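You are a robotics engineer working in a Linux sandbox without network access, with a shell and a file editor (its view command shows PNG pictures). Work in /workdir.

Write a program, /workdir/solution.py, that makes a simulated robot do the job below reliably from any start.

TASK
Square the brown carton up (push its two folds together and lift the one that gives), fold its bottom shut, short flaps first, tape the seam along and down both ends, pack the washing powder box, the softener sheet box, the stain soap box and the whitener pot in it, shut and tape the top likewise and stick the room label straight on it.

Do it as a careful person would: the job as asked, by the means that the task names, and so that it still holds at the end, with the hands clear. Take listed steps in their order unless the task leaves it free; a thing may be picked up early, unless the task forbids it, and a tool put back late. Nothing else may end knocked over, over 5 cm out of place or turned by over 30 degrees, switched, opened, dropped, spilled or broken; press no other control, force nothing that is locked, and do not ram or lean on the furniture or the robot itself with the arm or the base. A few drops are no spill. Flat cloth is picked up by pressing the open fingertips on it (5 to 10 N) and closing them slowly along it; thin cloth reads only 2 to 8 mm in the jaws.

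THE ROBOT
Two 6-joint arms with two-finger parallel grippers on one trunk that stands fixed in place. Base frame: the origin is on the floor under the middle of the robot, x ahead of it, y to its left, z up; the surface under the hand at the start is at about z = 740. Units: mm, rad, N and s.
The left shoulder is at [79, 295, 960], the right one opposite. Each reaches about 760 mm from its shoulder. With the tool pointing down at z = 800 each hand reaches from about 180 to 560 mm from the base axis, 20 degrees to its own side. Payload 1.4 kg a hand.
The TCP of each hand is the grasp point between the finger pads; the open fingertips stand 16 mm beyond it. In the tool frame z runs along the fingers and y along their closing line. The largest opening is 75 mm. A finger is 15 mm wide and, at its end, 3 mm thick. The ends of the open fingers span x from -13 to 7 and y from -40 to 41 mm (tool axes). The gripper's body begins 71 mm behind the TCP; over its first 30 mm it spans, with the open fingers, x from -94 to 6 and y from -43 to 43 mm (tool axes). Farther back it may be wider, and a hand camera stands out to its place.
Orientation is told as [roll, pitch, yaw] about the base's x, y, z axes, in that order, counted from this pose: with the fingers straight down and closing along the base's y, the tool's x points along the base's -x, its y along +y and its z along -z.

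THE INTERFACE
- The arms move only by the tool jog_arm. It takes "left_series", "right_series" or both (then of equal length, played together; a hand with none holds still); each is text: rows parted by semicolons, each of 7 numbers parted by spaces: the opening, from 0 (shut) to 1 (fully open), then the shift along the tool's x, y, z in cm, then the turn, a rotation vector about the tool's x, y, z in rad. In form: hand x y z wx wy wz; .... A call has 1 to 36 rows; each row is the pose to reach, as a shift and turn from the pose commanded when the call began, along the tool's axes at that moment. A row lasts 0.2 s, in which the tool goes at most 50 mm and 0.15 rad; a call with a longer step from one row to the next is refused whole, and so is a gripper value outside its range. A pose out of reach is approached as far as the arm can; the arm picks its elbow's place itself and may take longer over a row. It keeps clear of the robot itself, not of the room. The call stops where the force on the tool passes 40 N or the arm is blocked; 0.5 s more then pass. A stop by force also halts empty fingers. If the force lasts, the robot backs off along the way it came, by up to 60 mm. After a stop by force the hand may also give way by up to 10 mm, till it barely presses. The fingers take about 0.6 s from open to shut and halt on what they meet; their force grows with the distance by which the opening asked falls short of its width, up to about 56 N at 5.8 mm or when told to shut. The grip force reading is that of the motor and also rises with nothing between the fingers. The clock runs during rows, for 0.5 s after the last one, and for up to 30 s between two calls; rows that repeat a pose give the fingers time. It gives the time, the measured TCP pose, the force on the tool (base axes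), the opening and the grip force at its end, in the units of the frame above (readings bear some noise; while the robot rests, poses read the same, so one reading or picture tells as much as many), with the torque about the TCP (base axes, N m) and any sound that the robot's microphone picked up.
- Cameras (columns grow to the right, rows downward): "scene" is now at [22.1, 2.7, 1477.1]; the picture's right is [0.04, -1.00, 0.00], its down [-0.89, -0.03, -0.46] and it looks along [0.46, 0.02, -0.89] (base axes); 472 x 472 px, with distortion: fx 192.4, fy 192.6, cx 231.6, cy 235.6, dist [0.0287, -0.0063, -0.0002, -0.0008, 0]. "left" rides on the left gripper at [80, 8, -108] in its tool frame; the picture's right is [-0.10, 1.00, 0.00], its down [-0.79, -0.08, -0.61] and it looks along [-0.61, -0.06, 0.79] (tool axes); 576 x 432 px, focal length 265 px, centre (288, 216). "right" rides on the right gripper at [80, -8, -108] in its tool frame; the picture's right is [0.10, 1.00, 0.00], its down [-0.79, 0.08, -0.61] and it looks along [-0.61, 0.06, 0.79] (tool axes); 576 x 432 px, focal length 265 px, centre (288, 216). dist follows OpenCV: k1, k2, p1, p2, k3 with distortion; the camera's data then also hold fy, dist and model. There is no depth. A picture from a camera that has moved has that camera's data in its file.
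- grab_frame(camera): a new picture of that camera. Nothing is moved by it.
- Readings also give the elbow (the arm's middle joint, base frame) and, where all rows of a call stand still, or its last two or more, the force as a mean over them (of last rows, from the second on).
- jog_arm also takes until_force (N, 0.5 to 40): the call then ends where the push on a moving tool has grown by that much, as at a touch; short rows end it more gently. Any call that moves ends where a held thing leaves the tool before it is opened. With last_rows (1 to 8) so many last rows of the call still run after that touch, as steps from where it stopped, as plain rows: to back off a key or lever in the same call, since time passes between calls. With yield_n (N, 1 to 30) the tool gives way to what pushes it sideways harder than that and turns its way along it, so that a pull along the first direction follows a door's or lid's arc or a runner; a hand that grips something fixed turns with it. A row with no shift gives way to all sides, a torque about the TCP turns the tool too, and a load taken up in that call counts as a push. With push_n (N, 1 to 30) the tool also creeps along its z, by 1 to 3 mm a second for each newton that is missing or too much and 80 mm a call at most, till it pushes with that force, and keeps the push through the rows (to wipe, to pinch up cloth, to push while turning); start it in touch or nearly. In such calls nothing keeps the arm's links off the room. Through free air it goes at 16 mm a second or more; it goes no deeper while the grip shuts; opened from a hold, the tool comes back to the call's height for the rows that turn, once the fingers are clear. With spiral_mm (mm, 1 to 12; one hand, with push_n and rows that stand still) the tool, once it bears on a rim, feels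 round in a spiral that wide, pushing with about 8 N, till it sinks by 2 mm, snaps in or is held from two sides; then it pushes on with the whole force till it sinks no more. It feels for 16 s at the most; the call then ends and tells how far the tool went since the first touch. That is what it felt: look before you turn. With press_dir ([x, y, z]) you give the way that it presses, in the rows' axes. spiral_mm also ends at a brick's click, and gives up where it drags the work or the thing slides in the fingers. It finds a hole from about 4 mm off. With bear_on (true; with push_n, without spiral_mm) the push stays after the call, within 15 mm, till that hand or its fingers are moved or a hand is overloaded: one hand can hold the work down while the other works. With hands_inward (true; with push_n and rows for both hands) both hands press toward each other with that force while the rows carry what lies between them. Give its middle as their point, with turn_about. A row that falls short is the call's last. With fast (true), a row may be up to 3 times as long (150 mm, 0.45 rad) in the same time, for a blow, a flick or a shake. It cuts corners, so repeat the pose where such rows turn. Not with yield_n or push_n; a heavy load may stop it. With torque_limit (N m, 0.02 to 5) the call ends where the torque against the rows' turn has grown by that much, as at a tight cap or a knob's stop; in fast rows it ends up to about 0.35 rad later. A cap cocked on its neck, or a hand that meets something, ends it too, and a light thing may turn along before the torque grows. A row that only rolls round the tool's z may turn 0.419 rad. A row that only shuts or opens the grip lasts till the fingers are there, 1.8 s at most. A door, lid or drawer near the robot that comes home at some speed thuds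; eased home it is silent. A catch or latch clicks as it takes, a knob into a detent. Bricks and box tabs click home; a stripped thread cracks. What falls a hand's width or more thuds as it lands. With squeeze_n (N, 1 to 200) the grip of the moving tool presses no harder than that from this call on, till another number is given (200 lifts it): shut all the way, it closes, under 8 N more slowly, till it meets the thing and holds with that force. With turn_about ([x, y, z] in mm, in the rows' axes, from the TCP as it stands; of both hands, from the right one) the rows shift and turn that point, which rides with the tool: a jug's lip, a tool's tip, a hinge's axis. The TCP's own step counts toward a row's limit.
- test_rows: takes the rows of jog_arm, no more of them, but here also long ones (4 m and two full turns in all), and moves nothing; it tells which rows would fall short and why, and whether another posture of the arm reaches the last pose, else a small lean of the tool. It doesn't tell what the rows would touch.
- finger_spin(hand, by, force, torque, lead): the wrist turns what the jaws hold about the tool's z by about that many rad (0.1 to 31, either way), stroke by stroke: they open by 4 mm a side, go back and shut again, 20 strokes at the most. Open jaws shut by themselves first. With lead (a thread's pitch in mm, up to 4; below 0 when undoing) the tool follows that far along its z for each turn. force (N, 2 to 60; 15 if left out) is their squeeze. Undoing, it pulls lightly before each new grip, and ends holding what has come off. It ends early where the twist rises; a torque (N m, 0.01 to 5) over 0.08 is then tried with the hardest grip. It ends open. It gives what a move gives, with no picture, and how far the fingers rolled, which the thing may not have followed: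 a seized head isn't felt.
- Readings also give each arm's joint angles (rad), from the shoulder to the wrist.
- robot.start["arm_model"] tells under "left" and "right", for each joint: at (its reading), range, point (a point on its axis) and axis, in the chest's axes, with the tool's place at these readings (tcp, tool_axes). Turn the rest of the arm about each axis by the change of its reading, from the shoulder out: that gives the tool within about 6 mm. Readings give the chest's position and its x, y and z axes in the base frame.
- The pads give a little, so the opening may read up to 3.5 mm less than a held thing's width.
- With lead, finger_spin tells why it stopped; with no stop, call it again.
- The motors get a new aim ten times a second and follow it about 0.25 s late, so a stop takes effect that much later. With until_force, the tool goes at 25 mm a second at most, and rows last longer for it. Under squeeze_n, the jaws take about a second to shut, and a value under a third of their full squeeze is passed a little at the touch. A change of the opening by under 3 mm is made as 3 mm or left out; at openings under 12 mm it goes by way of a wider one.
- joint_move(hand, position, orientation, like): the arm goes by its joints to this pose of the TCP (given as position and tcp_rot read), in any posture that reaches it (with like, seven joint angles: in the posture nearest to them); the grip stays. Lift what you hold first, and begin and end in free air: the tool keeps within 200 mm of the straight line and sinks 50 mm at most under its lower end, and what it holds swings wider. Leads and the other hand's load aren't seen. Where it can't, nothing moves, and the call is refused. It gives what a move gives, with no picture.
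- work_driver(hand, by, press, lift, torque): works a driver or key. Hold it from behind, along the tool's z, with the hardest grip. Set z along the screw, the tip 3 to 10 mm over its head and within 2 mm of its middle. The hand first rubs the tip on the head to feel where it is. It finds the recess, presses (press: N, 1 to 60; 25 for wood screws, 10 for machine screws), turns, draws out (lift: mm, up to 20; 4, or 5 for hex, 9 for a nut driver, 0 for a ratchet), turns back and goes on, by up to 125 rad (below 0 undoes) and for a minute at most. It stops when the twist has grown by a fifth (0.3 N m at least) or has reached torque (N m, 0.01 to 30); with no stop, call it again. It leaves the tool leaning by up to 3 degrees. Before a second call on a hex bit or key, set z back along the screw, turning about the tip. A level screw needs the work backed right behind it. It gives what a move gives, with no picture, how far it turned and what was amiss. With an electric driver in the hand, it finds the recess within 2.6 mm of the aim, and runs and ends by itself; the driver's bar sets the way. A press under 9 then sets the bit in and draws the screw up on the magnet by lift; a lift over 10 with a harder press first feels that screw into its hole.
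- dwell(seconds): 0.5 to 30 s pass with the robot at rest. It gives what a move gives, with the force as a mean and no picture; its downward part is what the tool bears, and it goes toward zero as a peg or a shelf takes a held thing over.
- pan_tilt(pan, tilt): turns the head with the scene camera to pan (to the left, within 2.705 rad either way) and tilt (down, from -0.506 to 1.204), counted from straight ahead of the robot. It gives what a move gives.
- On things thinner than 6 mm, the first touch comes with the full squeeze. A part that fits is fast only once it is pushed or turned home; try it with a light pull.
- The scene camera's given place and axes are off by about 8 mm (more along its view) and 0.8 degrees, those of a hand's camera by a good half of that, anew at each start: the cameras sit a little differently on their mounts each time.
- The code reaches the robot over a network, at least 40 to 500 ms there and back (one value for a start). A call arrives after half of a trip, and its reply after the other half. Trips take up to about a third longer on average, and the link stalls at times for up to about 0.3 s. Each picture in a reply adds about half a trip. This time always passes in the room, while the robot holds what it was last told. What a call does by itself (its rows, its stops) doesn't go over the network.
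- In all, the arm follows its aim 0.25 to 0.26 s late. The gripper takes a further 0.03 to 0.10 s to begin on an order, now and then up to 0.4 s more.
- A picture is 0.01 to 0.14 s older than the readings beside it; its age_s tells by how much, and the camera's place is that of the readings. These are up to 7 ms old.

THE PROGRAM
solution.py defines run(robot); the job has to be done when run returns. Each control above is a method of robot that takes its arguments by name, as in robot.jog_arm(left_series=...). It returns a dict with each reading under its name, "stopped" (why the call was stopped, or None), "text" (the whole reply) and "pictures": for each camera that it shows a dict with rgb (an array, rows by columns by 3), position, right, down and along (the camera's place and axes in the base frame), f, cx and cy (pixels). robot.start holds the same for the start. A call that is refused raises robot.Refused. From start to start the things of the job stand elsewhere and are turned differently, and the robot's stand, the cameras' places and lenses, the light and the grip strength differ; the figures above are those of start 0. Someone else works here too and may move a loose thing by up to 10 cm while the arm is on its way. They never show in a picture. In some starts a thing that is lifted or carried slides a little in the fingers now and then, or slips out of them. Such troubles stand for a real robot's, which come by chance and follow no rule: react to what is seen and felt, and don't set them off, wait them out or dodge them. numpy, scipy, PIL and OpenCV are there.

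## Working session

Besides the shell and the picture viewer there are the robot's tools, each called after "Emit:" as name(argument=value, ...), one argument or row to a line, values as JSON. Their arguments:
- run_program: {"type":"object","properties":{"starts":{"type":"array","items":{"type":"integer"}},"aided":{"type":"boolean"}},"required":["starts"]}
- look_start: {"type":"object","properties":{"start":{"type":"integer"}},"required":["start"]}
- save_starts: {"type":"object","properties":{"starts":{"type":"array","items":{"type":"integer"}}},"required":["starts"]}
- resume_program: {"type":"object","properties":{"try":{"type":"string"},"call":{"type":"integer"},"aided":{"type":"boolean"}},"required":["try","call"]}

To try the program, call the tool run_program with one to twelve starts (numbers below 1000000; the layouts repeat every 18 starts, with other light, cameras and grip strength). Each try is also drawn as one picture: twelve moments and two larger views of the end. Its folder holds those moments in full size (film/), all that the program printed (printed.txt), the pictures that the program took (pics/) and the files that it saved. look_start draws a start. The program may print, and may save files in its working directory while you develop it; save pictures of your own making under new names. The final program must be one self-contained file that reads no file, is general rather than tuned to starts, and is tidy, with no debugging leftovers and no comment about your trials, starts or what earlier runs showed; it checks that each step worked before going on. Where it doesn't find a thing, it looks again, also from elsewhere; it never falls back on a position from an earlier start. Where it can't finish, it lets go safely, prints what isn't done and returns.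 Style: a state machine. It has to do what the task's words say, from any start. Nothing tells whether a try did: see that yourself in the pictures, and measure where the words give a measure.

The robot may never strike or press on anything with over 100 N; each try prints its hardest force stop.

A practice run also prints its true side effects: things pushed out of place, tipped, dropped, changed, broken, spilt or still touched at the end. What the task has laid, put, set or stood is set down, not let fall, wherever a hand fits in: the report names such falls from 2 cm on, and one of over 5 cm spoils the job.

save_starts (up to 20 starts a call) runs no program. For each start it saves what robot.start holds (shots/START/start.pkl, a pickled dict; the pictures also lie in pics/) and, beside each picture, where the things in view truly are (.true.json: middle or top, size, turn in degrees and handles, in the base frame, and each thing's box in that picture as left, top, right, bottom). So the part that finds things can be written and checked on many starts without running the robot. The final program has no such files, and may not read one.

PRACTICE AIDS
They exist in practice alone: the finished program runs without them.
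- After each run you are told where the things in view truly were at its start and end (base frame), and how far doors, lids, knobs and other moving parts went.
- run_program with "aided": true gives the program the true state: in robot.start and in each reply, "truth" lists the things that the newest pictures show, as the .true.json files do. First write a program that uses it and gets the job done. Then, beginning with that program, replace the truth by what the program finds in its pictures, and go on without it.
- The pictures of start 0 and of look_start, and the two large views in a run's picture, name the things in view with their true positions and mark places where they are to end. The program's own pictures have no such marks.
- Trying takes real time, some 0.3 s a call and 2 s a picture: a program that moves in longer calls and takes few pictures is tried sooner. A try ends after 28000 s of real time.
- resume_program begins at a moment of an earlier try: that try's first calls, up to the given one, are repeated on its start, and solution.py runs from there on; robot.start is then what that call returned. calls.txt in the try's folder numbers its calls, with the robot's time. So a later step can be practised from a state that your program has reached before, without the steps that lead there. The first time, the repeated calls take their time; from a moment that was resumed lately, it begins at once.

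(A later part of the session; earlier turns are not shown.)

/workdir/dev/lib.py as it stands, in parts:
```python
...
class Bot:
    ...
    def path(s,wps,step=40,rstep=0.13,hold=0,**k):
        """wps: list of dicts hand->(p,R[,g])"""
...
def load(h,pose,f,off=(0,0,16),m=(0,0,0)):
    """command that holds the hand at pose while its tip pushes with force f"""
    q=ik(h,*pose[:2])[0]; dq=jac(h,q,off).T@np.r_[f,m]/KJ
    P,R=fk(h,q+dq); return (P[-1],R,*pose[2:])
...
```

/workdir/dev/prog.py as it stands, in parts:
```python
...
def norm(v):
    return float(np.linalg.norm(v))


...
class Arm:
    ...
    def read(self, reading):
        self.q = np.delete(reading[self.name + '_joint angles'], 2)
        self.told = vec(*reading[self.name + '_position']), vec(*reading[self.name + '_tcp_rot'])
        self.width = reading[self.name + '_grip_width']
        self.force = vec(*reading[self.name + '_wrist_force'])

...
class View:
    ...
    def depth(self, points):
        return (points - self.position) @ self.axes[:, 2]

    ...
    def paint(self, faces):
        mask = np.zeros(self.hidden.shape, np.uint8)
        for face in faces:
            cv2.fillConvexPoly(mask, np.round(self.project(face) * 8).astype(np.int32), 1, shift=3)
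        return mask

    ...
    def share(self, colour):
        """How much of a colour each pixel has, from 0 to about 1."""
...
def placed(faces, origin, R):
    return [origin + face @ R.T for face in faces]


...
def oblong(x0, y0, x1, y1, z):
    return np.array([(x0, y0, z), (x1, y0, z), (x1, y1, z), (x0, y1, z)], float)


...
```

```bash
cd /workdir; cat > tmp/cg.py <<'E'
import sys,glob,pickle,re,os
sys.path.insert(0,'/workdir/dev'); import prog; from prog import *
ims=[]
for d in sorted(glob.glob('/workdir/runs/14[036]_start*')):
    marks=open(d+'/marks.txt').read().split(); o=[]
    for m in marks:
        n,k=m.split('@'); k=int(k)
        if n!='check_good': continue
        fs=[f for j in range(k+1,k+6) for f in glob.glob(d+'/view_%03d_*.pkl'%j)][:2]
        if len(fs)<2: continue
        V=[pickle.load(open(f,'rb')) for f in fs]; C=V[0][3]; truth=V[1][1]
        row=[]
        for g in GOODS:
            t=[t for t in truth if t['name']==g.name]; inside=bool(t) and norm(vec(*t[0]['centre'])[:2]-C.centre[:2])<100
            a=[]
            for v in V:
                view=v[0]; view.rgb=view.rgb.astype(np.float32)
                mouth = placed([oblong(-LONG / 2, -SHORT / 2, LONG / 2, SHORT / 2, LID + 16)], C.centre, C.R)
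                px = view.share(g.colour)[view.paint(mouth) > view.hidden] > 0.42
                a.append(int(px.sum() * (view.depth(C.centre) / view.focal[0]) ** 2))
            row.append((inside,a))
        o.append((k,row))
    print(d[14:],end=' ')
    for i,g in enumerate(GOODS):
        ins=[r[i][1] for k,r in o if r[i][0]]; out=[sum(r[i][1]) for k,r in o if not r[i][0]]
        print(g.name[:4],ins[:1],max(out+[0]),end=' | ')
    print()
E
python tmp/cg.py; python - <<'E'
import sys,pickle,cv2,numpy as np
sys.path.insert(0,'/workdir/dev'); import prog
ims=[]
for f in ('146_start99/view_417_left','146_start117/view_404_left'):
    v=pickle.load(open('/workdir/runs/'+f+'.pkl','rb'))[0]; ims.append(v.rgb[::-1,::-1,::-1])
cv2.imwrite('/workdir/tmp/o.png',np.hstack(ims))
E
```

```text
140_start54 wash [[2852, 3670]] 0 | soft [[3632, 4243]] 0 | stai [[1017, 1850]] 12 | whit [[1674, 1813]] 0 | 
140_start57 wash [[3392, 3521]] 0 | soft [[3875, 3874]] 0 | stai [] 72 | whit [] 0 | 
140_start60 wash [[2832, 3071]] 0 | soft [[3247, 4283]] 0 | stai [[1233, 1880]] 0 | whit [[1773, 1860]] 0 | 
140_start64 wash [[3291, 3498]] 0 | soft [[2639, 4159]] 16 | stai [[1979, 2676]] 228 | whit [[1983, 1901]] 1 | 
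140_start68 wash [[3417, 3653]] 0 | soft [[3083, 4370]] 0 | stai [[1409, 2739]] 30 | whit [[1837, 1872]] 0 | 
143_start72 wash [[3129, 3433]] 0 | soft [[3996, 4277]] 0 | stai [[2447, 2332]] 1 | whit [[1008, 1910]] 0 | 
143_start73 wash [[3649, 3420]] 0 | soft [[3249, 3864]] 20 | stai [[1598, 2529]] 0 | whit [[2252, 1837]] 0 | 
143_start74 wash [[3470, 3693]] 0 | soft [[3538, 3994]] 7 | stai [[2086, 2702]] 211 | whit [[1036, 1858]] 0 | 
143_start75 wash [[3756, 3740]] 0 | soft [[3896, 4361]] 0 | stai [[2440, 2643]] 37 | whit [[1942, 1946]] 0 | 
143_start77 wash [[3432, 3672]] 0 | soft [[2935, 3824]] 0 | stai [[1081, 2416]] 127 | whit [[2011, 1864]] 0 | 
143_start78 wash [[2829, 3374]] 0 | soft [[3045, 4043]] 0 | stai [[1375, 2670]] 49 | whit [[1827, 1891]] 0 | 
143_start82 wash [[3464, 3528]] 0 | soft [[3607, 3867]] 33 | stai [] 105 | whit [] 0 | 
143_start85 wash [[3576, 3217]] 0 | soft [[3968, 4097]] 9 | stai [[1285, 1639]] 39 | whit [[1106, 1815]] 0 | 
143_start86 wash [[3133, 3638]] 0 | soft [[3174, 4014]] 0 | stai [[1245, 2777]] 13 | whit [[1816, 1847]] 0 | 
143_start87 wash [[3826, 3383]] 0 | soft [[3789, 4003]] 7 | stai [[2349, 2369]] 49 | whit [[1312, 1911]] 0 | 
143_start88 wash [[3845, 3743]] 0 | soft [[3672, 4084]] 0 | stai [[2712, 3056]] 41 | whit [[1581, 1923]] 0 | 
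143_start89 wash [] 0 | soft [] 0 | stai [] 0 | whit [] 0 | 
146_start100 wash [[3177, 3691]] 0 | soft [[2765, 4344]] 0 | stai [[956, 2370]] 0 | whit [[1131, 1777]] 0 | 
146_start101 wash [[3343, 3380]] 0 | soft [[3673, 3657]] 0 | stai [[1574, 2265]] 59 | whit [[645, 1731]] 0 | 
146_start102 wash [[3604, 3640]] 0 | soft [[3589, 4048]] 0 | stai [[1996, 2133]] 60 | whit [[2035, 1986]] 0 | 
146_start107 wash [[2965, 3520]] 0 | soft [[3723, 4001]] 1 | stai [[2371, 2626]] 33 | whit [[1931, 1927]] 0 | 
146_start112 wash [[3497, 3586]] 0 | soft [[3829, 3953]] 0 | stai [[2007, 2376]] 1 | whit [[1973, 1954]] 0 | 
146_start115 wash [[3765, 3651]] 0 | soft [[3495, 3809]] 0 | stai [[2211, 2899]] 402 | whit [[2044, 1822]] 0 | 
146_start116 wash [[3205, 3660]] 0 | soft [[3871, 4267]] 5 | stai [[3341, 2011]] 138 | whit [[1885, 1841]] 0 | 
146_start117 wash [[2580, 2611]] 0 | soft [[4024, 2948]] 14 | stai [[1163, 0]] 1 | whit [] 0 | 
146_start94 wash [[3435, 3644]] 0 | soft [[3946, 3962]] 10 | stai [[2593, 2972]] 115 | whit [[1950, 1995]] 0 | 
146_start97 wash [[3640, 3574]] 0 | soft [[3899, 4281]] 0 | stai [[2141, 2580]] 49 | whit [[1404, 1807]] 0 | 
146_start98 wash [[3090, 3419]] 0 | soft [[3842, 4140]] 7 | stai [[2860, 2392]] 39 | whit [[842, 1848]] 0 | 
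146_start99 wash [[3288, 3391]] 0 | soft [[3822, 4011]] 0 | stai [[1108, 60]] 151 | whit [] 0 | 
```

View /workdir/tmp/o.png

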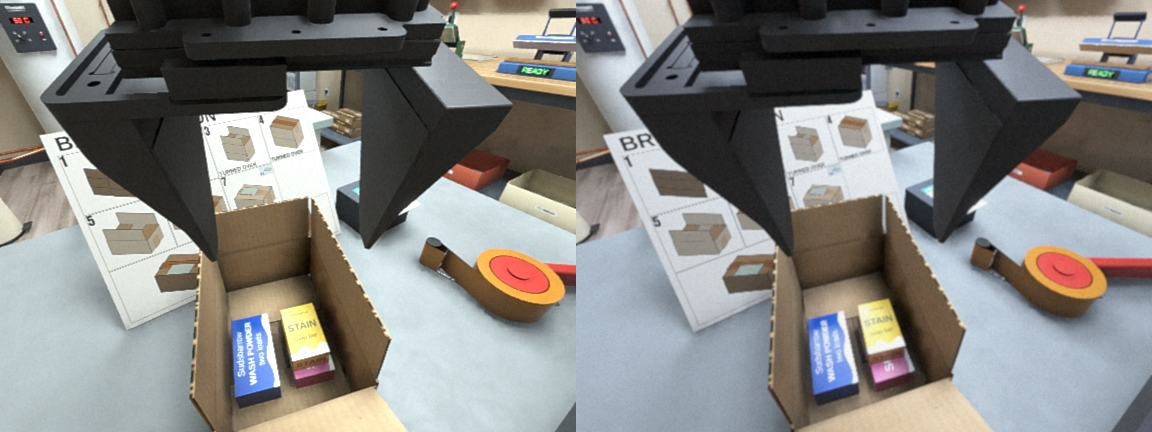

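```bash
cd /workdir; sed -n 1,125p src/d_job.py
```

```text
# ---------------------------------------------------------------- the job

FOLD = (LONG + SHORT) / 2 - 1
STANDING = TABLE + FLAP + HEIGHT / 2
CREASE_LEAN = {NEAR: 24, FAR: 14}
# A finger's way over the near flap: inward, up, opening, lean and force.
FOLD_DOWN = ((18, 50, OPEN, 31, 3), (30, 43, OPEN, 29, 4), (40, 31, OPEN, 27, 4.5), (47, 16, OPEN, 25, 4.5),
             (48, 0, OPEN, 24, 4), (46, -9, 64, 24, 5), (44, -9, 53, 24, 5))
FOLD_FROM_UPRIGHT = ((-38, 60, OPEN, 35, 0), (-8, 55, OPEN, 35, 0), (7, 53, OPEN, 33, 2)) + FOLD_DOWN
FOLD_FROM_OUTSIDE = ((-88, 62, CLOSED, 0, 0), (-86, 20, CLOSED, 0, 0), (-58, 26, CLOSED, 0, 2), (-42, 42, CLOSED, 5, 3),
                     (-24, 50, CLOSED, 12, 3), (-8, 54, 30, 22, 3), (7, 53, 60, 28, 3)) + FOLD_DOWN
# The same over the far flap: inward, up, opening, tilt and force.
FAR_FOLD = ((-30, 98, 20, 52, 0), (-32, 64, CLOSED, 38, 0), (-12, 62, CLOSED, 36, 0), (8, 61, CLOSED, 34, 3),
            (25, 57, CLOSED, 30, 4), (38, 50, CLOSED, 26, 4.5), (48, 40, CLOSED, 21, 4.5), (55, 27, CLOSED, 15, 4.5),
            (57, 13, CLOSED, 10, 4.5), (55, 1, 25, 8, 4.5))
OFF_FLAP = ((53, 25, OPEN, 0, 6), (70, 95, OPEN, 3, 42), (45, 100, CLOSED, 3, 48))
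LONG_FOLD = ((-35, 66, 0), (-12, 65, 0), (0, 65, 2), (12, 65, 4), (24, 62, 5), (36, 54, 5), (45, 43, 5), (51, 30, 5),
             (54, 16, 5), (53, 4, 5))
LONG_HOLDING = ((45, 4, 10), (42, 4, 16))
LID = HEIGHT / 2 + 4
END = LONG / 2 + 14
GUN_WEIGHT, GRIP_STIFFNESS, TAPE_PRESS = 4.0, 35.0, 8.0
CLAMP_FORCE, GOODS_SQUEEZE = 4.0, 14
PACK_LEAN, FLOOR = -11, HEIGHT / 2 - 3
HANDLE = vec(-50, -17, 0)
DRAG_GRIP = Aim(vec(-74, -17, 3), tool(0, 8))
WORK_GRIP = Aim(HANDLE + 8 * vec(sin(15), 0, -cos(15)), frame(vec(sin(15), 0, -cos(15)), EX))
SEEN_TIPS = np.array([(4.3, -39.1, 16), (4.3, 39.1, 16)])
TRIES = 6
PARTS = ('squaring the carton up', 'folding its bottom shut', 'taping its bottom', 'packing the four goods',
         'shutting its top', 'taping its top', 'sticking the label on straight')


class Job:
    """The steps of the job. Each step checks its result and returns the step that comes next."""

    def __init__(self, robot):
        self.rig = Rig(robot)
        self.left, self.right = self.rig.left, self.rig.right
        self.flat = None
        self.sightings = []
        self.carton = None
        self.marked, self.busy = False, np.zeros((0, 2))
        self.spot = vec(400, -35, TABLE)
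        self.pinched_at = 20
        self.label = None
        self.gun_home = None
        self.gun_rest = None
        self.hold = None
        self.roller_shift, self.give = np.zeros(3), np.zeros(3)
        self.brace = None
        self.laid = None
        self.packed = []
        self.good_hold = None
        self.places, self.goods_middle = {}, None
        self.tries = Counter()
        self.resume = None
        self.to_do = list(PARTS)

    # ------------------------------------------------------------ getting ready

    def finish(self, part):
        if part in self.to_do:
            self.to_do.remove(part)

    def blocks(self):
        return [LOW_THINGS] + ([self.carton.bulk()] if self.carton else [])

    def park(self, *names):
        self.rig.travel(self.blocks(), **{name: replace(self.rig.parked(name), gap=self.rig.arms[name].aim.gap)
                                          for name in names or self.rig.arms})

    def search(self, name, see, arm, spots):
        """Look for a thing from above and, if need be, at these spots with a hand's camera."""
        rig = self.rig
        found = see(rig.snap('scene'))
        for x, y in spots:
            if found is None:
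                aim = rig.looking(arm, vec(x, y, TABLE), tool(0, -22, -30 * arm.side), 400)
                rig.travel(self.blocks(), **{arm.name: aim})
                found = see(rig.snap(arm.name))
        if found is None:
            raise Trouble(f'the {name} is not to be seen')
        return found

    def get_ready(self):
        self.rig.call('pan_tilt', pan=0, tilt=HEAD_TILT)
        self.rig.unsure.update(self.rig.arms)
        self.park()
        self.rig.whites['scene'] = table_grey([self.rig.snap('scene')])
        return self.survey

    @staticmethod
    def see_flat(view):
        """Where the flat carton lies in a picture: x, y and yaw, or None."""
        def scene(x):
            return [(view.nudged(vec(0, 0, x[3], 0, 0, 0)), flat_faces(*x[:3]), CARD_FACE)]

        def slots(x):
            lines = grid([*range(-112, -55, 6), *range(58, 115, 6)], range(27, 44, 2), [12]) @ rz(x[2]).T
            light = view.sample(view.brightness(), view.project(lines + (x[0], x[1], TABLE))).reshape(-1, 9)
            return np.median(np.ptp(light, axis=1))

        for points in view.patches(BROWN, TABLE + 12, 35000)[:3]:
            (x, y), (a, b), angle = cv2.minAreaRect(points[:, :2].astype(np.float32))
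            around = grid(range(-45, 31, 15), range(-60, 61, 15), range(-12, 13, 6), [0])
            around += x, y, wrap(angle + 90 * (a > b), 180), 0
            fit = fit_outlines(scene, best_overlap(scene, around), (20, 20, 6, 8),
                               (16, 12, 8, 5, 3, 3)[2 * view.from_above:])
            if fit.good(0.45, 14):
                turned = np.r_[fit.x[:2], wrap(fit.x[2] + 180)]
                return turned if slots(turned) > 1.5 * slots(fit.x) else fit.x[:3]
        return None

    def find_flat(self):
        self.flat = self.search('flat carton', self.see_flat, self.left, ((400, 0), (330, 120), (480, 120)))

    def calibration_aims(self, arm, count):
        """Poses that show the flat carton from very different postures."""
        middle = vec(*self.flat[:2], TABLE)
        aims = [self.rig.looking(arm, middle, pointing(-arm.side * azimuth, dip, roll), distance)
                for azimuth, dip, roll, distance in grid((0, 35, 70, 100), (30, 50, 70), (-80, -40, 0, 40, 80),
                                                         (320, 400))]
        aims = [aim for aim in aims if arm.room(aim, self.rig.fixed + self.blocks()) > 30
```

```bash
cd /workdir; sed -n 272,610p src/d_job.py
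```

```text
        self.rig.travel(self.blocks(), **goals)

    def open_carton(self):
        """Push the two folds together, lift the left one and bring it up until the tube stands on a short wall.

        The right fold rests a little above the table. It gives most easily to a fingertip's edge at its middle,
        so one right finger stands on the table and holds the other at that height.
        """
        rig, Y = self.rig, rz(self.flat[2])
        side, middle = Y[:, 1], vec(*self.flat[:2], TABLE)
        jaws, tilt = ((17, 23), (14, 23), (CLOSED, 5), (21, 23))[self.tries['opening'] % 4]
        self.tries['opening'] += 1

        def at(y, z, x=-20):
            return middle + Y @ vec(x, y, z)

        def lifter(out, height, force=(0, 0, 0)):
            return put(at(FOLD + out - height ** 2 / 440, height), Y @ tool(-30), 40, force, finger(40))

        def pusher(out, height, force=(0, 0, 0)):
            return put(at(-FOLD - 3 - out, height + jaws * sin(tilt)), Y @ ry(-6) @ tool(tilt), jaws, force,
                       finger(jaws))

        def tips():
            return [arm.now().at(finger(arm.width)) for arm in (self.left, self.right)]

        def outs():
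            return (tips()[0] - middle) @ side - FOLD, (middle - tips()[1]) @ side - FOLD - 3

        def squeeze(push, height):
            flex = 0.3 * (push - 7)
            rig.move(rows=2, left=lifter(left_out - flex, height, push * (UP * (height - 20) / 370 - side)),
                     right=pusher(right_out - flex, floor, push * (side - 0.1 * UP)))
            if sum(outs()) < left_out + right_out - 20 - 2 * flex:
                raise Trouble('a finger slipped over its fold')

        def raised(corner, push, shift=0.0, lift=0.0, lean=5.0):
            foot = at(-FOLD - 4 + shift + lift * cos(corner), lift)
            top = at(-FOLD + SHORT + shift + LONG * cos(corner), 2 + LONG * sin(corner), -20 * ramp(corner, 90, 45))
            grip = top - (2 + 14 * ramp(corner, 45, 95)) * (side * cos(corner) + UP * sin(corner))
            along, k, early = unit(foot - top), ramp(corner, 18, 90), ramp(corner, 40, 18)
            wide, narrow = 40 + 26 * ramp(corner, 45, 80), CLOSED + (jaws - CLOSED) * early
            lean += (tilt - 5) * early
            return dict(left=put(grip + 2 * side * ramp(corner, 45, 95), Y @ ry(-25 * k) @ tool(-30), wide,
                                 push * along, finger(wide)),
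                        right=put(foot + UP * narrow * sin(lean), Y @ ry(-6 - 4 * k) @ tool(lean), narrow,
                                  -push * (along @ side) * side + (2 if lift else -2) * UP, finger(narrow)))

        rig.travel(self.blocks(), left=lifter(20, 100), right=pusher(20, 100))
        rig.move(left=lifter(14, 25), right=pusher(16, 25))
        rig.move(rows=3, left=lifter(12, 0, -3 * UP), right=pusher(14, 0, -3 * UP))
        floor = tips()[1][2] - TABLE - jaws * sin(tilt)
        if max(floor, tips()[0][2] - TABLE) > 5:
            raise Trouble('a finger did not get down to the table')
        for _ in range(2):
            left_out, right_out = outs()
            slack = max(0, left_out + right_out + 6) / 2
            rig.move(rows=4, left=lifter(left_out - slack, 0, -7 * side - 2.5 * UP),
                     right=pusher(right_out - slack, 0, 7 * side - 2.5 * UP))
        left_out, right_out = outs()
        if left_out + right_out < -30:
            raise Trouble('a finger slipped over its fold')
        for push, height in ((10, 14), (14, 26), (21, 30)):
            squeeze(push, height)
        while push < 30 and max(norm(arm.force) for arm in rig.arms.values()) < (27 if tilt > 5 else 33):
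            push, height = push + 3, height + 1.5
            squeeze(push, height)
        squeeze(push - 4, 48)
        squeeze(16, 62)
        middle = middle + side * (left_out - right_out) / 2
        for corner, push in ((20, 12), (25, 8), (35, 6), (45, 4)):
            rig.move(rows=3, **raised(corner, push))
        if not 320 < norm(np.subtract(*tips())) < 359 + left_out + right_out:
            for height in (110, 70, 30, 6):
                rig.move(rows=3, left=lifter(height ** 2 / 1100, height, -4 * side))
            raise Trouble('the fold did not give')
        rig.move(rows=3, **raised(56, 3))
        rig.move(rows=3, **raised(64, 1))
        rig.move(rows=3, **raised(66, 1, -5, 26, 12))
        if tips()[1][2] < TABLE + floor + 13:
            rig.move(rows=2, **raised(66, 0, -5, 38, 12))
        shift = self.spot[1] + 135 - middle[1]
        for station in ((72, 1, shift / 2, 26, 25), (80, 1, shift, 26, 35), (89, 1, shift, 24, 45),
                        (97, 1, shift, 22, 50)):
            rig.move(rows=3, pace=20, hold=0, **raised(*station))

        top = at(-FOLD + SHORT + shift + LONG * cos(97) - 50, 3 + LONG * sin(97), 0)
        rig.move(rows=4, left=put(top, Y @ ry(-25) @ tool(-20), 66, -7 * UP, finger(66, -1)))
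        rig.move(rows=3, right=[self.right.aim.shifted(-40 * side + 15 * UP).slack(),
                                self.right.aim.shifted(-100 * side + 130 * UP).slack()])
        self.carton = Carton(at(-FOLD + SHORT / 2 + shift + LONG / 2 * cos(99), 2 + LONG / 2 * sin(99), 0),
                             Y @ ry(-90), 99)
        return self.take_tube

    def see_carton(self, views, prior, spread=(25, 25, 10, 0.01), around=((0, 0, 0, 0),), flaps=()):
        """The carton that fits the pictures best.

        It may differ from the prior in x, y, yaw and corner, and in the angles of the upper flaps that are named.
        """
        def shape(x):
            upper = vec(*prior.upper)
            upper[list(flaps)] += x[4:]
            return replace(prior, centre=prior.centre + vec(x[0], x[1], 0), R=rz(x[2]) @ prior.R,
                           corner=prior.corner + x[3], upper=tuple(upper))

        def scene(x):
            faces, roof = shape(x).faces(), shape(x).roof()
            return [(view, faces, BROWN) for view in views] + [(view, roof, CARD_FACE) for view in views if roof]

        start = best_overlap(lambda x: scene(x)[:len(views)], np.pad(around, ((0, 0), (0, len(flaps)))))
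        fit = fit_outlines(scene, start, (*spread, *[15] * len(flaps)), (16, 10, 7, 5, 3, 3)[2 - len(views):])
        return shape(fit.x), fit

    def flap_pinch(self, carton, gap, back=0.0, tilt=0.0):
        """The right hand's slanting hold on the upper far flap."""
        up = vec(sin(tilt), 0, cos(tilt))
        R = carton.R @ frame(EY * sin(55) - up * cos(55), -EY * cos(55) - up * sin(55))
        place = carton.flap_point(FAR, -47 * sin(0.7 * tilt), 47 * cos(0.7 * tilt), self.pinched_at)
        return put(place + carton.R @ up * back, R, gap, point=vec(0, 0, 10))

    def take_upper_flap(self, tube):
        """Pinch the flap that points at the robot from the top of the carton, which stands on an end."""
        rig, self.pinched_at = self.rig, 20
        rig.travel([LOW_THINGS] + tube.panels(), right=self.flap_pinch(tube, 60, 75, 22))
        rig.move(pace=15, right=self.flap_pinch(tube, 60, 0, 22))
        self.pinch_flap(self.right)

    def pinch_far_flap(self):
        """Pinch the upper far flap of the standing carton."""
        rig, carton = self.rig, self.carton
        rig.travel([LOW_THINGS] + carton.panels(), right=self.flap_pinch(carton, 60, 85, 8))
        rig.move(pace=20, hold=0, right=self.flap_pinch(carton, 60, 30, 8))
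        rig.follow(1, right=[self.flap_pinch(carton, 60, 0, 8)])
        self.pinch_flap(self.right)

    def pinch_flap(self, arm):
        self.rig.move(rows=5, **{arm.name: replace(arm.aim, gap=PINCH)})
        self.check_pinch(arm)

    @staticmethod
    def check_pinch(arm):
        if arm.width < 1.6:
            raise Trouble(f'the flap is not in the {arm.name} hand')

    def swing_up(self, tube, hanging):
        """Turn the carton by a quarter turn, so that the flap in the right hand points up."""
        way = []
        for t in np.linspace(0, 1, 13)[1:]:
            centre = tube.centre + (hanging.centre - tube.centre) * t + UP * 40 * sin(180 * t) ** 0.6
            R = rz(tube.yaw * (1 - t) + hanging.yaw * t) @ ry(90 * t - 90)
            way.append(self.flap_pinch(Carton(centre, R, tube.corner + (hanging.corner - tube.corner) * t), PINCH, 0,
                                       22 - 14 * ramp(t, 0, 0.35)))
        self.rig.move(right=way)
        self.carton = hanging

    def let_go_of_flap(self):
        hold = replace(self.right.now(), gap=30)
        self.rig.move(rows=3, right=hold)
        self.rig.move(hold=0, right=hold.shifted(-75 * hold.R[:, 2]))

    def take_tube(self):
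        """Take the tube by a short bottom flap, while the left hand keeps it open."""
        self.carton, _ = self.see_carton([self.rig.snap('scene')], self.carton, (8, 12, 4, 5),
                                         grid([0], range(-40, 41, 10), [0], range(-10, 16, 5)))
        self.take_upper_flap(self.carton)
        return self.stand_up

    def hanging_tube(self):
        return Carton(vec(self.spot[0] - 20, self.spot[1], STANDING + 35), LEVEL, 60)

    def stand_up(self):
        """Turn the tube so that its bottom is up."""
        top = self.left.aim.slack()
        self.rig.move(rows=3, hold=0, left=[top.shifted(by) for by in (8 * UP, vec(0, 25, 40), vec(0, 200, 40))])
        self.swing_up(self.carton, self.hanging_tube())
        return self.square_up

    def hang_tube(self):
        """Bring the tube back to where it is bent. If it has slipped from the right hand, it is taken again."""
        if self.right.aim.gap != PINCH or self.right.width < 1.6:
            self.draw_back(self.right)
            self.park('right')
            self.carton, self.pinched_at = Carton(self.spot + UP * (STANDING - TABLE), LEVEL, self.carton.corner), 20
            self.look_at_carton(20)
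            self.pinch_far_flap()
        self.carton = self.hanging_tube()
        self.rig.move(pace=20, right=self.flap_pinch(self.carton, PINCH, 0, 8))
        return self.square_up

    def square_up(self):
        """Bend the hanging tube far past square with a finger inside, so that it springs back to square."""
        rig, tube = self.rig, self.carton
        self.check_pinch(self.right)
        seen, _ = self.see_carton([rig.snap('scene')], tube, (10, 20, 4, 15),
                                  grid([0], range(-60, 61, 15), [0], (-12, 0, 12, 24)))
        self.pinched_at += (tube.flap_point(FAR, 0, 0) - seen.flap_point(FAR, 0, 0))[1]

        def bent(corner):
            return replace(tube, corner=corner)

        def inside(corner, inward, up=22):
            return put(bent(corner).flap_point(LEFT, inward, up, -60), pointing(-70, 52, 60), CLOSED)

        rig.move(pace=20, right=self.flap_pinch(tube, PINCH, 0, 8))
        rig.travel(self.blocks(), left=inside(60, 55, 115))
        rig.move(rows=3, hold=0, left=inside(60, 55))
        corners = (60, 75, 90, 105, 120, 135, 145, 153)
        rig.move(pace=20, left=[inside(c, 9) for c in corners],
                 right=[self.flap_pinch(bent(c), PINCH, 0, 8) for c in corners])
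        rig.wait(3)
        corners = (140, 120, 100, 88)
        rig.move(pace=25, left=[inside(c, 9 + 40 * ramp(c, 120, 88)) for c in corners],
                 right=[self.flap_pinch(bent(c), PINCH, 0, 8) for c in corners])
        rig.move(left=[inside(88, 49, 115), inside(88, -130, 115)], hold=0)
        self.carton = Carton(self.spot + UP * (STANDING - TABLE), LEVEL)
        rig.move(pace=20, right=[self.flap_pinch(self.carton, PINCH, 0, 8).shifted(vec(-6, 0, 14)),
                                 self.flap_pinch(self.carton, PINCH, 0, 0)])
        self.carton, _ = self.see_carton([rig.snap('scene')], self.carton, (15, 25, 5, 15),
                                         grid([0], (-15, 0, 15), [0], (-15, 0, 15)))
        if abs(self.carton.corner - 90) > 12:
            raise Trouble('the carton is not square')
        self.finish('squaring the carton up')
        return self.fold_short_flaps

    # ------------------------------------------------------------ folding flaps

    def over_flap(self, index, inward, up, gap, lean, tilt=6, force=0):
        """One finger at a point over a short flap, the other one towards the outside of the wall."""
        carton, side = self.carton, 1 if index == NEAR else -1
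        R = carton.R @ ry(-lean) @ rx(-side * tilt) @ tool(0, 0, -90 * side)
        return put(carton.flap_point(index, inward, up, (42 - 0.7 * max(0, tilt - 6)) * side), R, gap,
                   force * carton.flap_push(index, inward, up), finger(gap))

    def crease(self, index):
        """The end of the fold of a short flap: the jaws squeeze it towards its wall, so that it stays level."""
        return [self.over_flap(index, inward, up, gap, CREASE_LEAN[index], 6, force) for inward, up, gap, force in
                ((50, -3, OPEN, 4), (48, -18, OPEN, 5), (43, -33, OPEN, 5), (35, -36, 55, 3), (27, -36, 40, 1),
                 (18, -36, 25, 0))]

    def work_against(self, holder, way, **manner):
        """Lead one hand along a way on the carton while the other one holds it."""
        name = 'left' if holder is self.right else 'right'
        drift = self.rig.follow(holder=holder, **manner, **{name: way})
        self.carton = replace(self.carton, centre=self.carton.centre + drift)

    def fold_near_flap(self, stations):
        """Fold the near flap while the right hand holds the carton. Held level, it keeps the tube from shearing."""
        rig = self.rig
        way = [self.over_flap(NEAR, inward, up, gap, lean, 6, force) for inward, up, gap, lean, force in stations]
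        rig.travel([LOW_THINGS] + self.carton.panels(), left=way.pop(0))
        self.work_against(self.right, way, repeats=1)
        rig.move(rows=5, left=self.left.staying(), right=self.right.staying())

    def fold_far_flap(self):
        """Fold and crease the far flap while the left hand holds the carton. It is only stiff the first time."""
        rig, carton, stiff = self.rig, self.carton, self.pinched_at is not None
        if stiff:
            ahead = carton.R[:, 0]
            drift = (self.right.now().at(10 * UP) - carton.flap_point(FAR, -2, 47)) @ ahead
            self.carton = replace(carton, centre=carton.centre + ahead * drift)
        way = [self.over_flap(FAR, inward, up, gap, 15, tilt, force if stiff else force / 2)
               for inward, up, gap, tilt, force in FAR_FOLD]
        self.let_go_of_flap()
        rig.move(right=[self.right.aim.shifted(18 * UP)] + way[:2])
        self.work_against(self.left, way[2:], pressing=stiff, patience=int(not stiff))
        self.work_against(self.left, self.crease(FAR), patience=1, repeats=1)

    def leave_short_flaps(self, near_rest):
        ends, depth = dict(left=NEAR, right=FAR), dict(left=-33 if near_rest == 90 else -9, right=-33)
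        self.rig.wait(3)
        self.rig.move(rows=4, **{name: self.over_flap(index, 43, depth[name], OPEN, CREASE_LEAN[index])
                                 for name, index in ends.items()})
        self.rig.move(pace=25, hold=0, **{
            name: [self.over_flap(index, inward, up, gap, CREASE_LEAN[index] + lean, tilt)
                   for inward, up, gap, lean, tilt in OFF_FLAP] for name, index in ends.items()})
        self.carton = replace(self.carton, upper=(near_rest, 90, 0, 0))
        self.stand_back()
        view = self.look_at_carton(8)
        for index in ends.values():
            spots = [self.carton.flap_point(index, *spot) for spot in grid((20, 30, 40), [3], (-40, 0, 40))]
            if view.light(np.array(spots)) < 0.7:
                raise Trouble('a short flap is not down')

    def fold_short_flaps(self):
        self.fold_near_flap(FOLD_FROM_UPRIGHT)
        self.fold_far_flap()
        self.work_against(self.right, self.crease(NEAR)[1:], patience=1, repeats=1)
        self.leave_short_flaps(90)
        return self.fold_long_flaps

    def hold_long_flap(self):
        """Pinch the right long flap and slide the carton back to its place, to fold the short flaps anew."""
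        rig, self.pinched_at = self.rig, None
        roll, pitch, along = (10, -15, 60) if self.packed else (4, -20, 78)

        def over(up, gap=OPEN):
            place = self.carton.flap_point(RIGHT, -up * sin(roll), up, along)
            return put(place, self.carton.R @ tool(roll, pitch), gap)

        self.carton = replace(self.carton, upper=(30, 30, 0, 0))
        self.look_at_carton(8)
        rig.travel([LOW_THINGS] + self.carton.panels(), right=over(105))
        rig.follow(1, right=[over(70), over(45)])
        self.pinch_flap(self.right)
        x, y, yaw = (420, -20, -15) if self.packed else (390, self.spot[1], 0)
        self.carton = replace(self.carton, centre=vec(x, y, self.carton.centre[2]), R=rz(yaw))
        rig.move(pace=15, hold=0, right=over(47, PINCH))
        rig.follow(1, right=[over(45, PINCH)])
        self.carton, _ = self.see_carton([rig.snap('scene')], self.carton, (15, 8, 6, 0.01 if self.packed else 8),
                                         grid((-24, -12, 0, 12), [0], [0], [0]))
        return self.fold_short_top_flaps if self.packed else self.fold_short_flaps

    def on_long_flap(self, name, stations):
        """A fingertip at points over the long flap on that hand's side."""
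        carton, index, along = self.carton, LEFT if name == 'left' else RIGHT, -35 if self.packed else 0
        return [put(carton.flap_point(index, inward, up, along),
                    pointing(carton.yaw / 2 - 75 * self.rig.arms[name].side, 18 + 12 * ramp(inward, 0, 50)), CLOSED,
                    force * carton.flap_push(index, inward, up)) for inward, up, force in stations]

    def fold_long_flaps(self):
        """Push both long flaps shut at once with a fingertip each, so that the light carton stays where it is."""
        ways = {name: self.on_long_flap(name, LONG_FOLD) for name in self.rig.arms}
        self.rig.travel(self.blocks(), **{name: way.pop(0) for name, way in ways.items()})
        self.rig.follow(1, patience=1, **ways)
        return self.leave_long_flaps()

    def leave_long_flaps(self):
        rig = self.rig
        if max(arm.now().at(TIP)[2] for arm in rig.arms.values()) > self.carton.centre[2] + LID + 7:
            raise Trouble('a long flap does not go down')
        rig.wait(3)
        rig.move(hold=0, **{name: self.on_long_flap(name, ((40, 42, 0), (-20, 90, 0))) for name in rig.arms})
        self.carton = replace(self.carton, upper=(90, 90, 52, 52))
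        self.stand_back()
        self.look_at_carton(4)
        self.finish('shutting its top' if self.packed else 'folding its bottom shut')
        return self.take_gun
```

```bash
cd /workdir; cat src/f_turn.py; grep -n "def look_at_carton" -B1 -A24 src/d_job.py
```

```text
    # ------------------------------------------------------------ turning the carton over

    def look_at_carton(self, skew=0.01):
        """Find the carton from above, near to where it was or else farther off, and give the picture."""
        view = self.rig.snap('scene')
        for reach in (1, 4):
            steps = np.arange(-reach, reach + 1)
            carton, fit = self.see_carton([view], self.carton, (20, 20, 10, 0.01 if self.packed else skew),
                                          grid(30 * steps, 30 * steps, 12 * steps, [0]))
            if fit.good(0.35) and norm(carton.centre - self.carton.centre) < 45 * reach:
                self.carton = carton
                return view
        raise Trouble('the carton is not as it should be')

    def clamp(self, place, yaw, out=0, force=0):
        """The shut fingers of both hands on the long walls. They only hold there if they are nearly level."""
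        aims = {}
        for name, arm in self.rig.arms.items():
            side = rz(yaw) @ EY * arm.side
            R = frame(vec(0, -arm.side * cos(24), -sin(24)), UP) @ rz(10 * arm.side)
            options = [put(place + side * (SHORT / 2 + 6 + out), rz(turn) @ ry(-lean) @ R, CLOSED, -force * side)
                       for turn, lean in ((yaw, 60), (0, 60), (0, 53), (0, 45))]
            aims[name] = max(options, key=lambda aim: min(3, arm.room(aim)))
        return aims

    def tip_over(self):
        """Lift the carton's near end between both hands, and roll it over its far flap onto its far end."""
        rig = self.rig
        self.park('right')
        self.look_at_carton()
        axle, yaw = vec(-55, 0, -2), self.carton.yaw
        start, edge = self.carton.at(*axle), vec(LONG / 2 + CARD, 0, TABLE - STANDING)
        goal = vec(430, self.spot[1], TABLE + edge[0])
        foot = goal + ry(90) @ edge

        def rolled(angle, lift):
            return self.clamp(foot + ry(angle) @ (axle - edge) + lift * UP, -3, 0, CLAMP_FORCE)

        rig.travel(self.blocks(), **self.clamp(start + 70 * UP, yaw, 60))
        rig.move(hold=0, **self.clamp(start, yaw, 30))
        rig.follow(1, **{name: [aim] for name, aim in self.clamp(start, yaw, 10).items()})
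        for aims in (*(self.clamp(start + rise * UP, yaw, 0, CLAMP_FORCE) for rise in (0, 30, 60, 80, 100)),
                     rolled(58, 14), rolled(50, 6), *(rolled(angle, -5) for angle in (54, 63, 72, 81, 90))):
            rig.track(rows=4, pressing=True, **aims)
        end = foot + ry(90) @ (axle - edge)
        rig.move(rows=4, hold=0, **self.clamp(end, -3, 5))
        rig.move(rows=3, hold=0, **self.clamp(end + 10 * UP, -3, 70))
        self.stand_back()
        return self.check_turn

    def check_turn(self):
        """Go on from the way that the carton lies, which its dark mouth tells: on its end, upright or bottom up."""
        view, shut, rim = self.rig.snap('scene'), (90, 90, 90, 90), HEIGHT / 2 + FLAP

        def find(x, z, R):
            return self.see_carton([view], Carton(vec(x, self.spot[1], TABLE + z), R, lower=shut), (20, 20, 10, 0.01),
                                   grid(range(-90, 91, 30), range(-60, 61, 30), (-12, 0, 12), [0]))

        def light(*axes):
            return view.light(self.carton.centre + grid(*axes) @ self.carton.R.T)

        self.carton, fit = find(430, LONG / 2 + CARD, rz(-3) @ ry(-90))
        if fit.good(0.35) and light((65, 80), (-40, 0, 40), [rim]) < 0.6 * light([LONG / 2], (-50, 50), (0, 50, 100)):
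            return self.turn_upright
        self.carton, fit = find(420, LID, LEVEL)
        if fit.good(0.35) and light((-60, 0, 60), (-45, 0, 45), [rim]) < 0.6:
            return self.hold_far_flap
        self.carton = Carton(vec(*self.carton.centre[:2], STANDING), self.carton.R, upper=shut)
        raise Trouble('the carton did not turn over')

    def turn_upright(self):
        """Take the carton by its upper flap and set it down on its taped bottom."""
        rig, tube = self.rig, self.carton
        self.take_upper_flap(tube)
        place = self.free_place(vec(420, -20), (10, 40), [(-140, -115, 125, 115)])
        upright = replace(tube, centre=vec(*place, TABLE + LID), R=rz(-15))
        self.swing_up(tube, replace(upright, centre=upright.centre + 35 * UP))
        rig.move(pace=15, right=self.flap_pinch(upright, PINCH))
        self.carton = upright
        self.look_at_carton()
        return self.bend_near_flap_out

    def hold_far_flap(self):
        """Take hold of the far flap of the upright carton."""
        rig, self.pinched_at = self.rig, 10
        rig.settings = dict(squeeze_n=200)
        self.stand_back('left')
        self.look_at_carton()
        self.pinch_far_flap()
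        self.look_into_carton()
        return self.fold_short_top_flaps if self.packed else self.bend_near_flap_out

    def bend_near_flap_out(self):
        """Bend the near flap outward, so that the hand's camera has room over the carton."""
        rig = self.rig
        rig.travel(self.blocks(), left=self.over_flap(NEAR, 35, 105, CLOSED, -8))
        rig.move(left=self.over_flap(NEAR, 30, 56, CLOSED, -8), hold=0)
        way = [self.over_flap(NEAR, inward, up, CLOSED, -8, 6, -force) for inward, up, force in
               ((8, 56, 0), (-10, 55, 2), (-26, 49, 3), (-39, 39, 4), (-49, 24, 4), (-54, 6, 4), (-54, -12, 4))]
        self.work_against(self.right, way, repeats=1)
        rig.wait(3)
        rig.move(pace=25, left=[self.over_flap(NEAR, -45, 35, CLOSED, -8), self.over_flap(NEAR, -20, 105, CLOSED, -8)])
        self.carton = replace(self.carton, upper=(-55, 0, 0, 0))
        self.let_go_of_flap()
        self.park('right')
        self.look_into_carton()
        if self.carton.upper[NEAR] > -35:
            raise Trouble('the near flap sprang back')
        return self.pick_good
```

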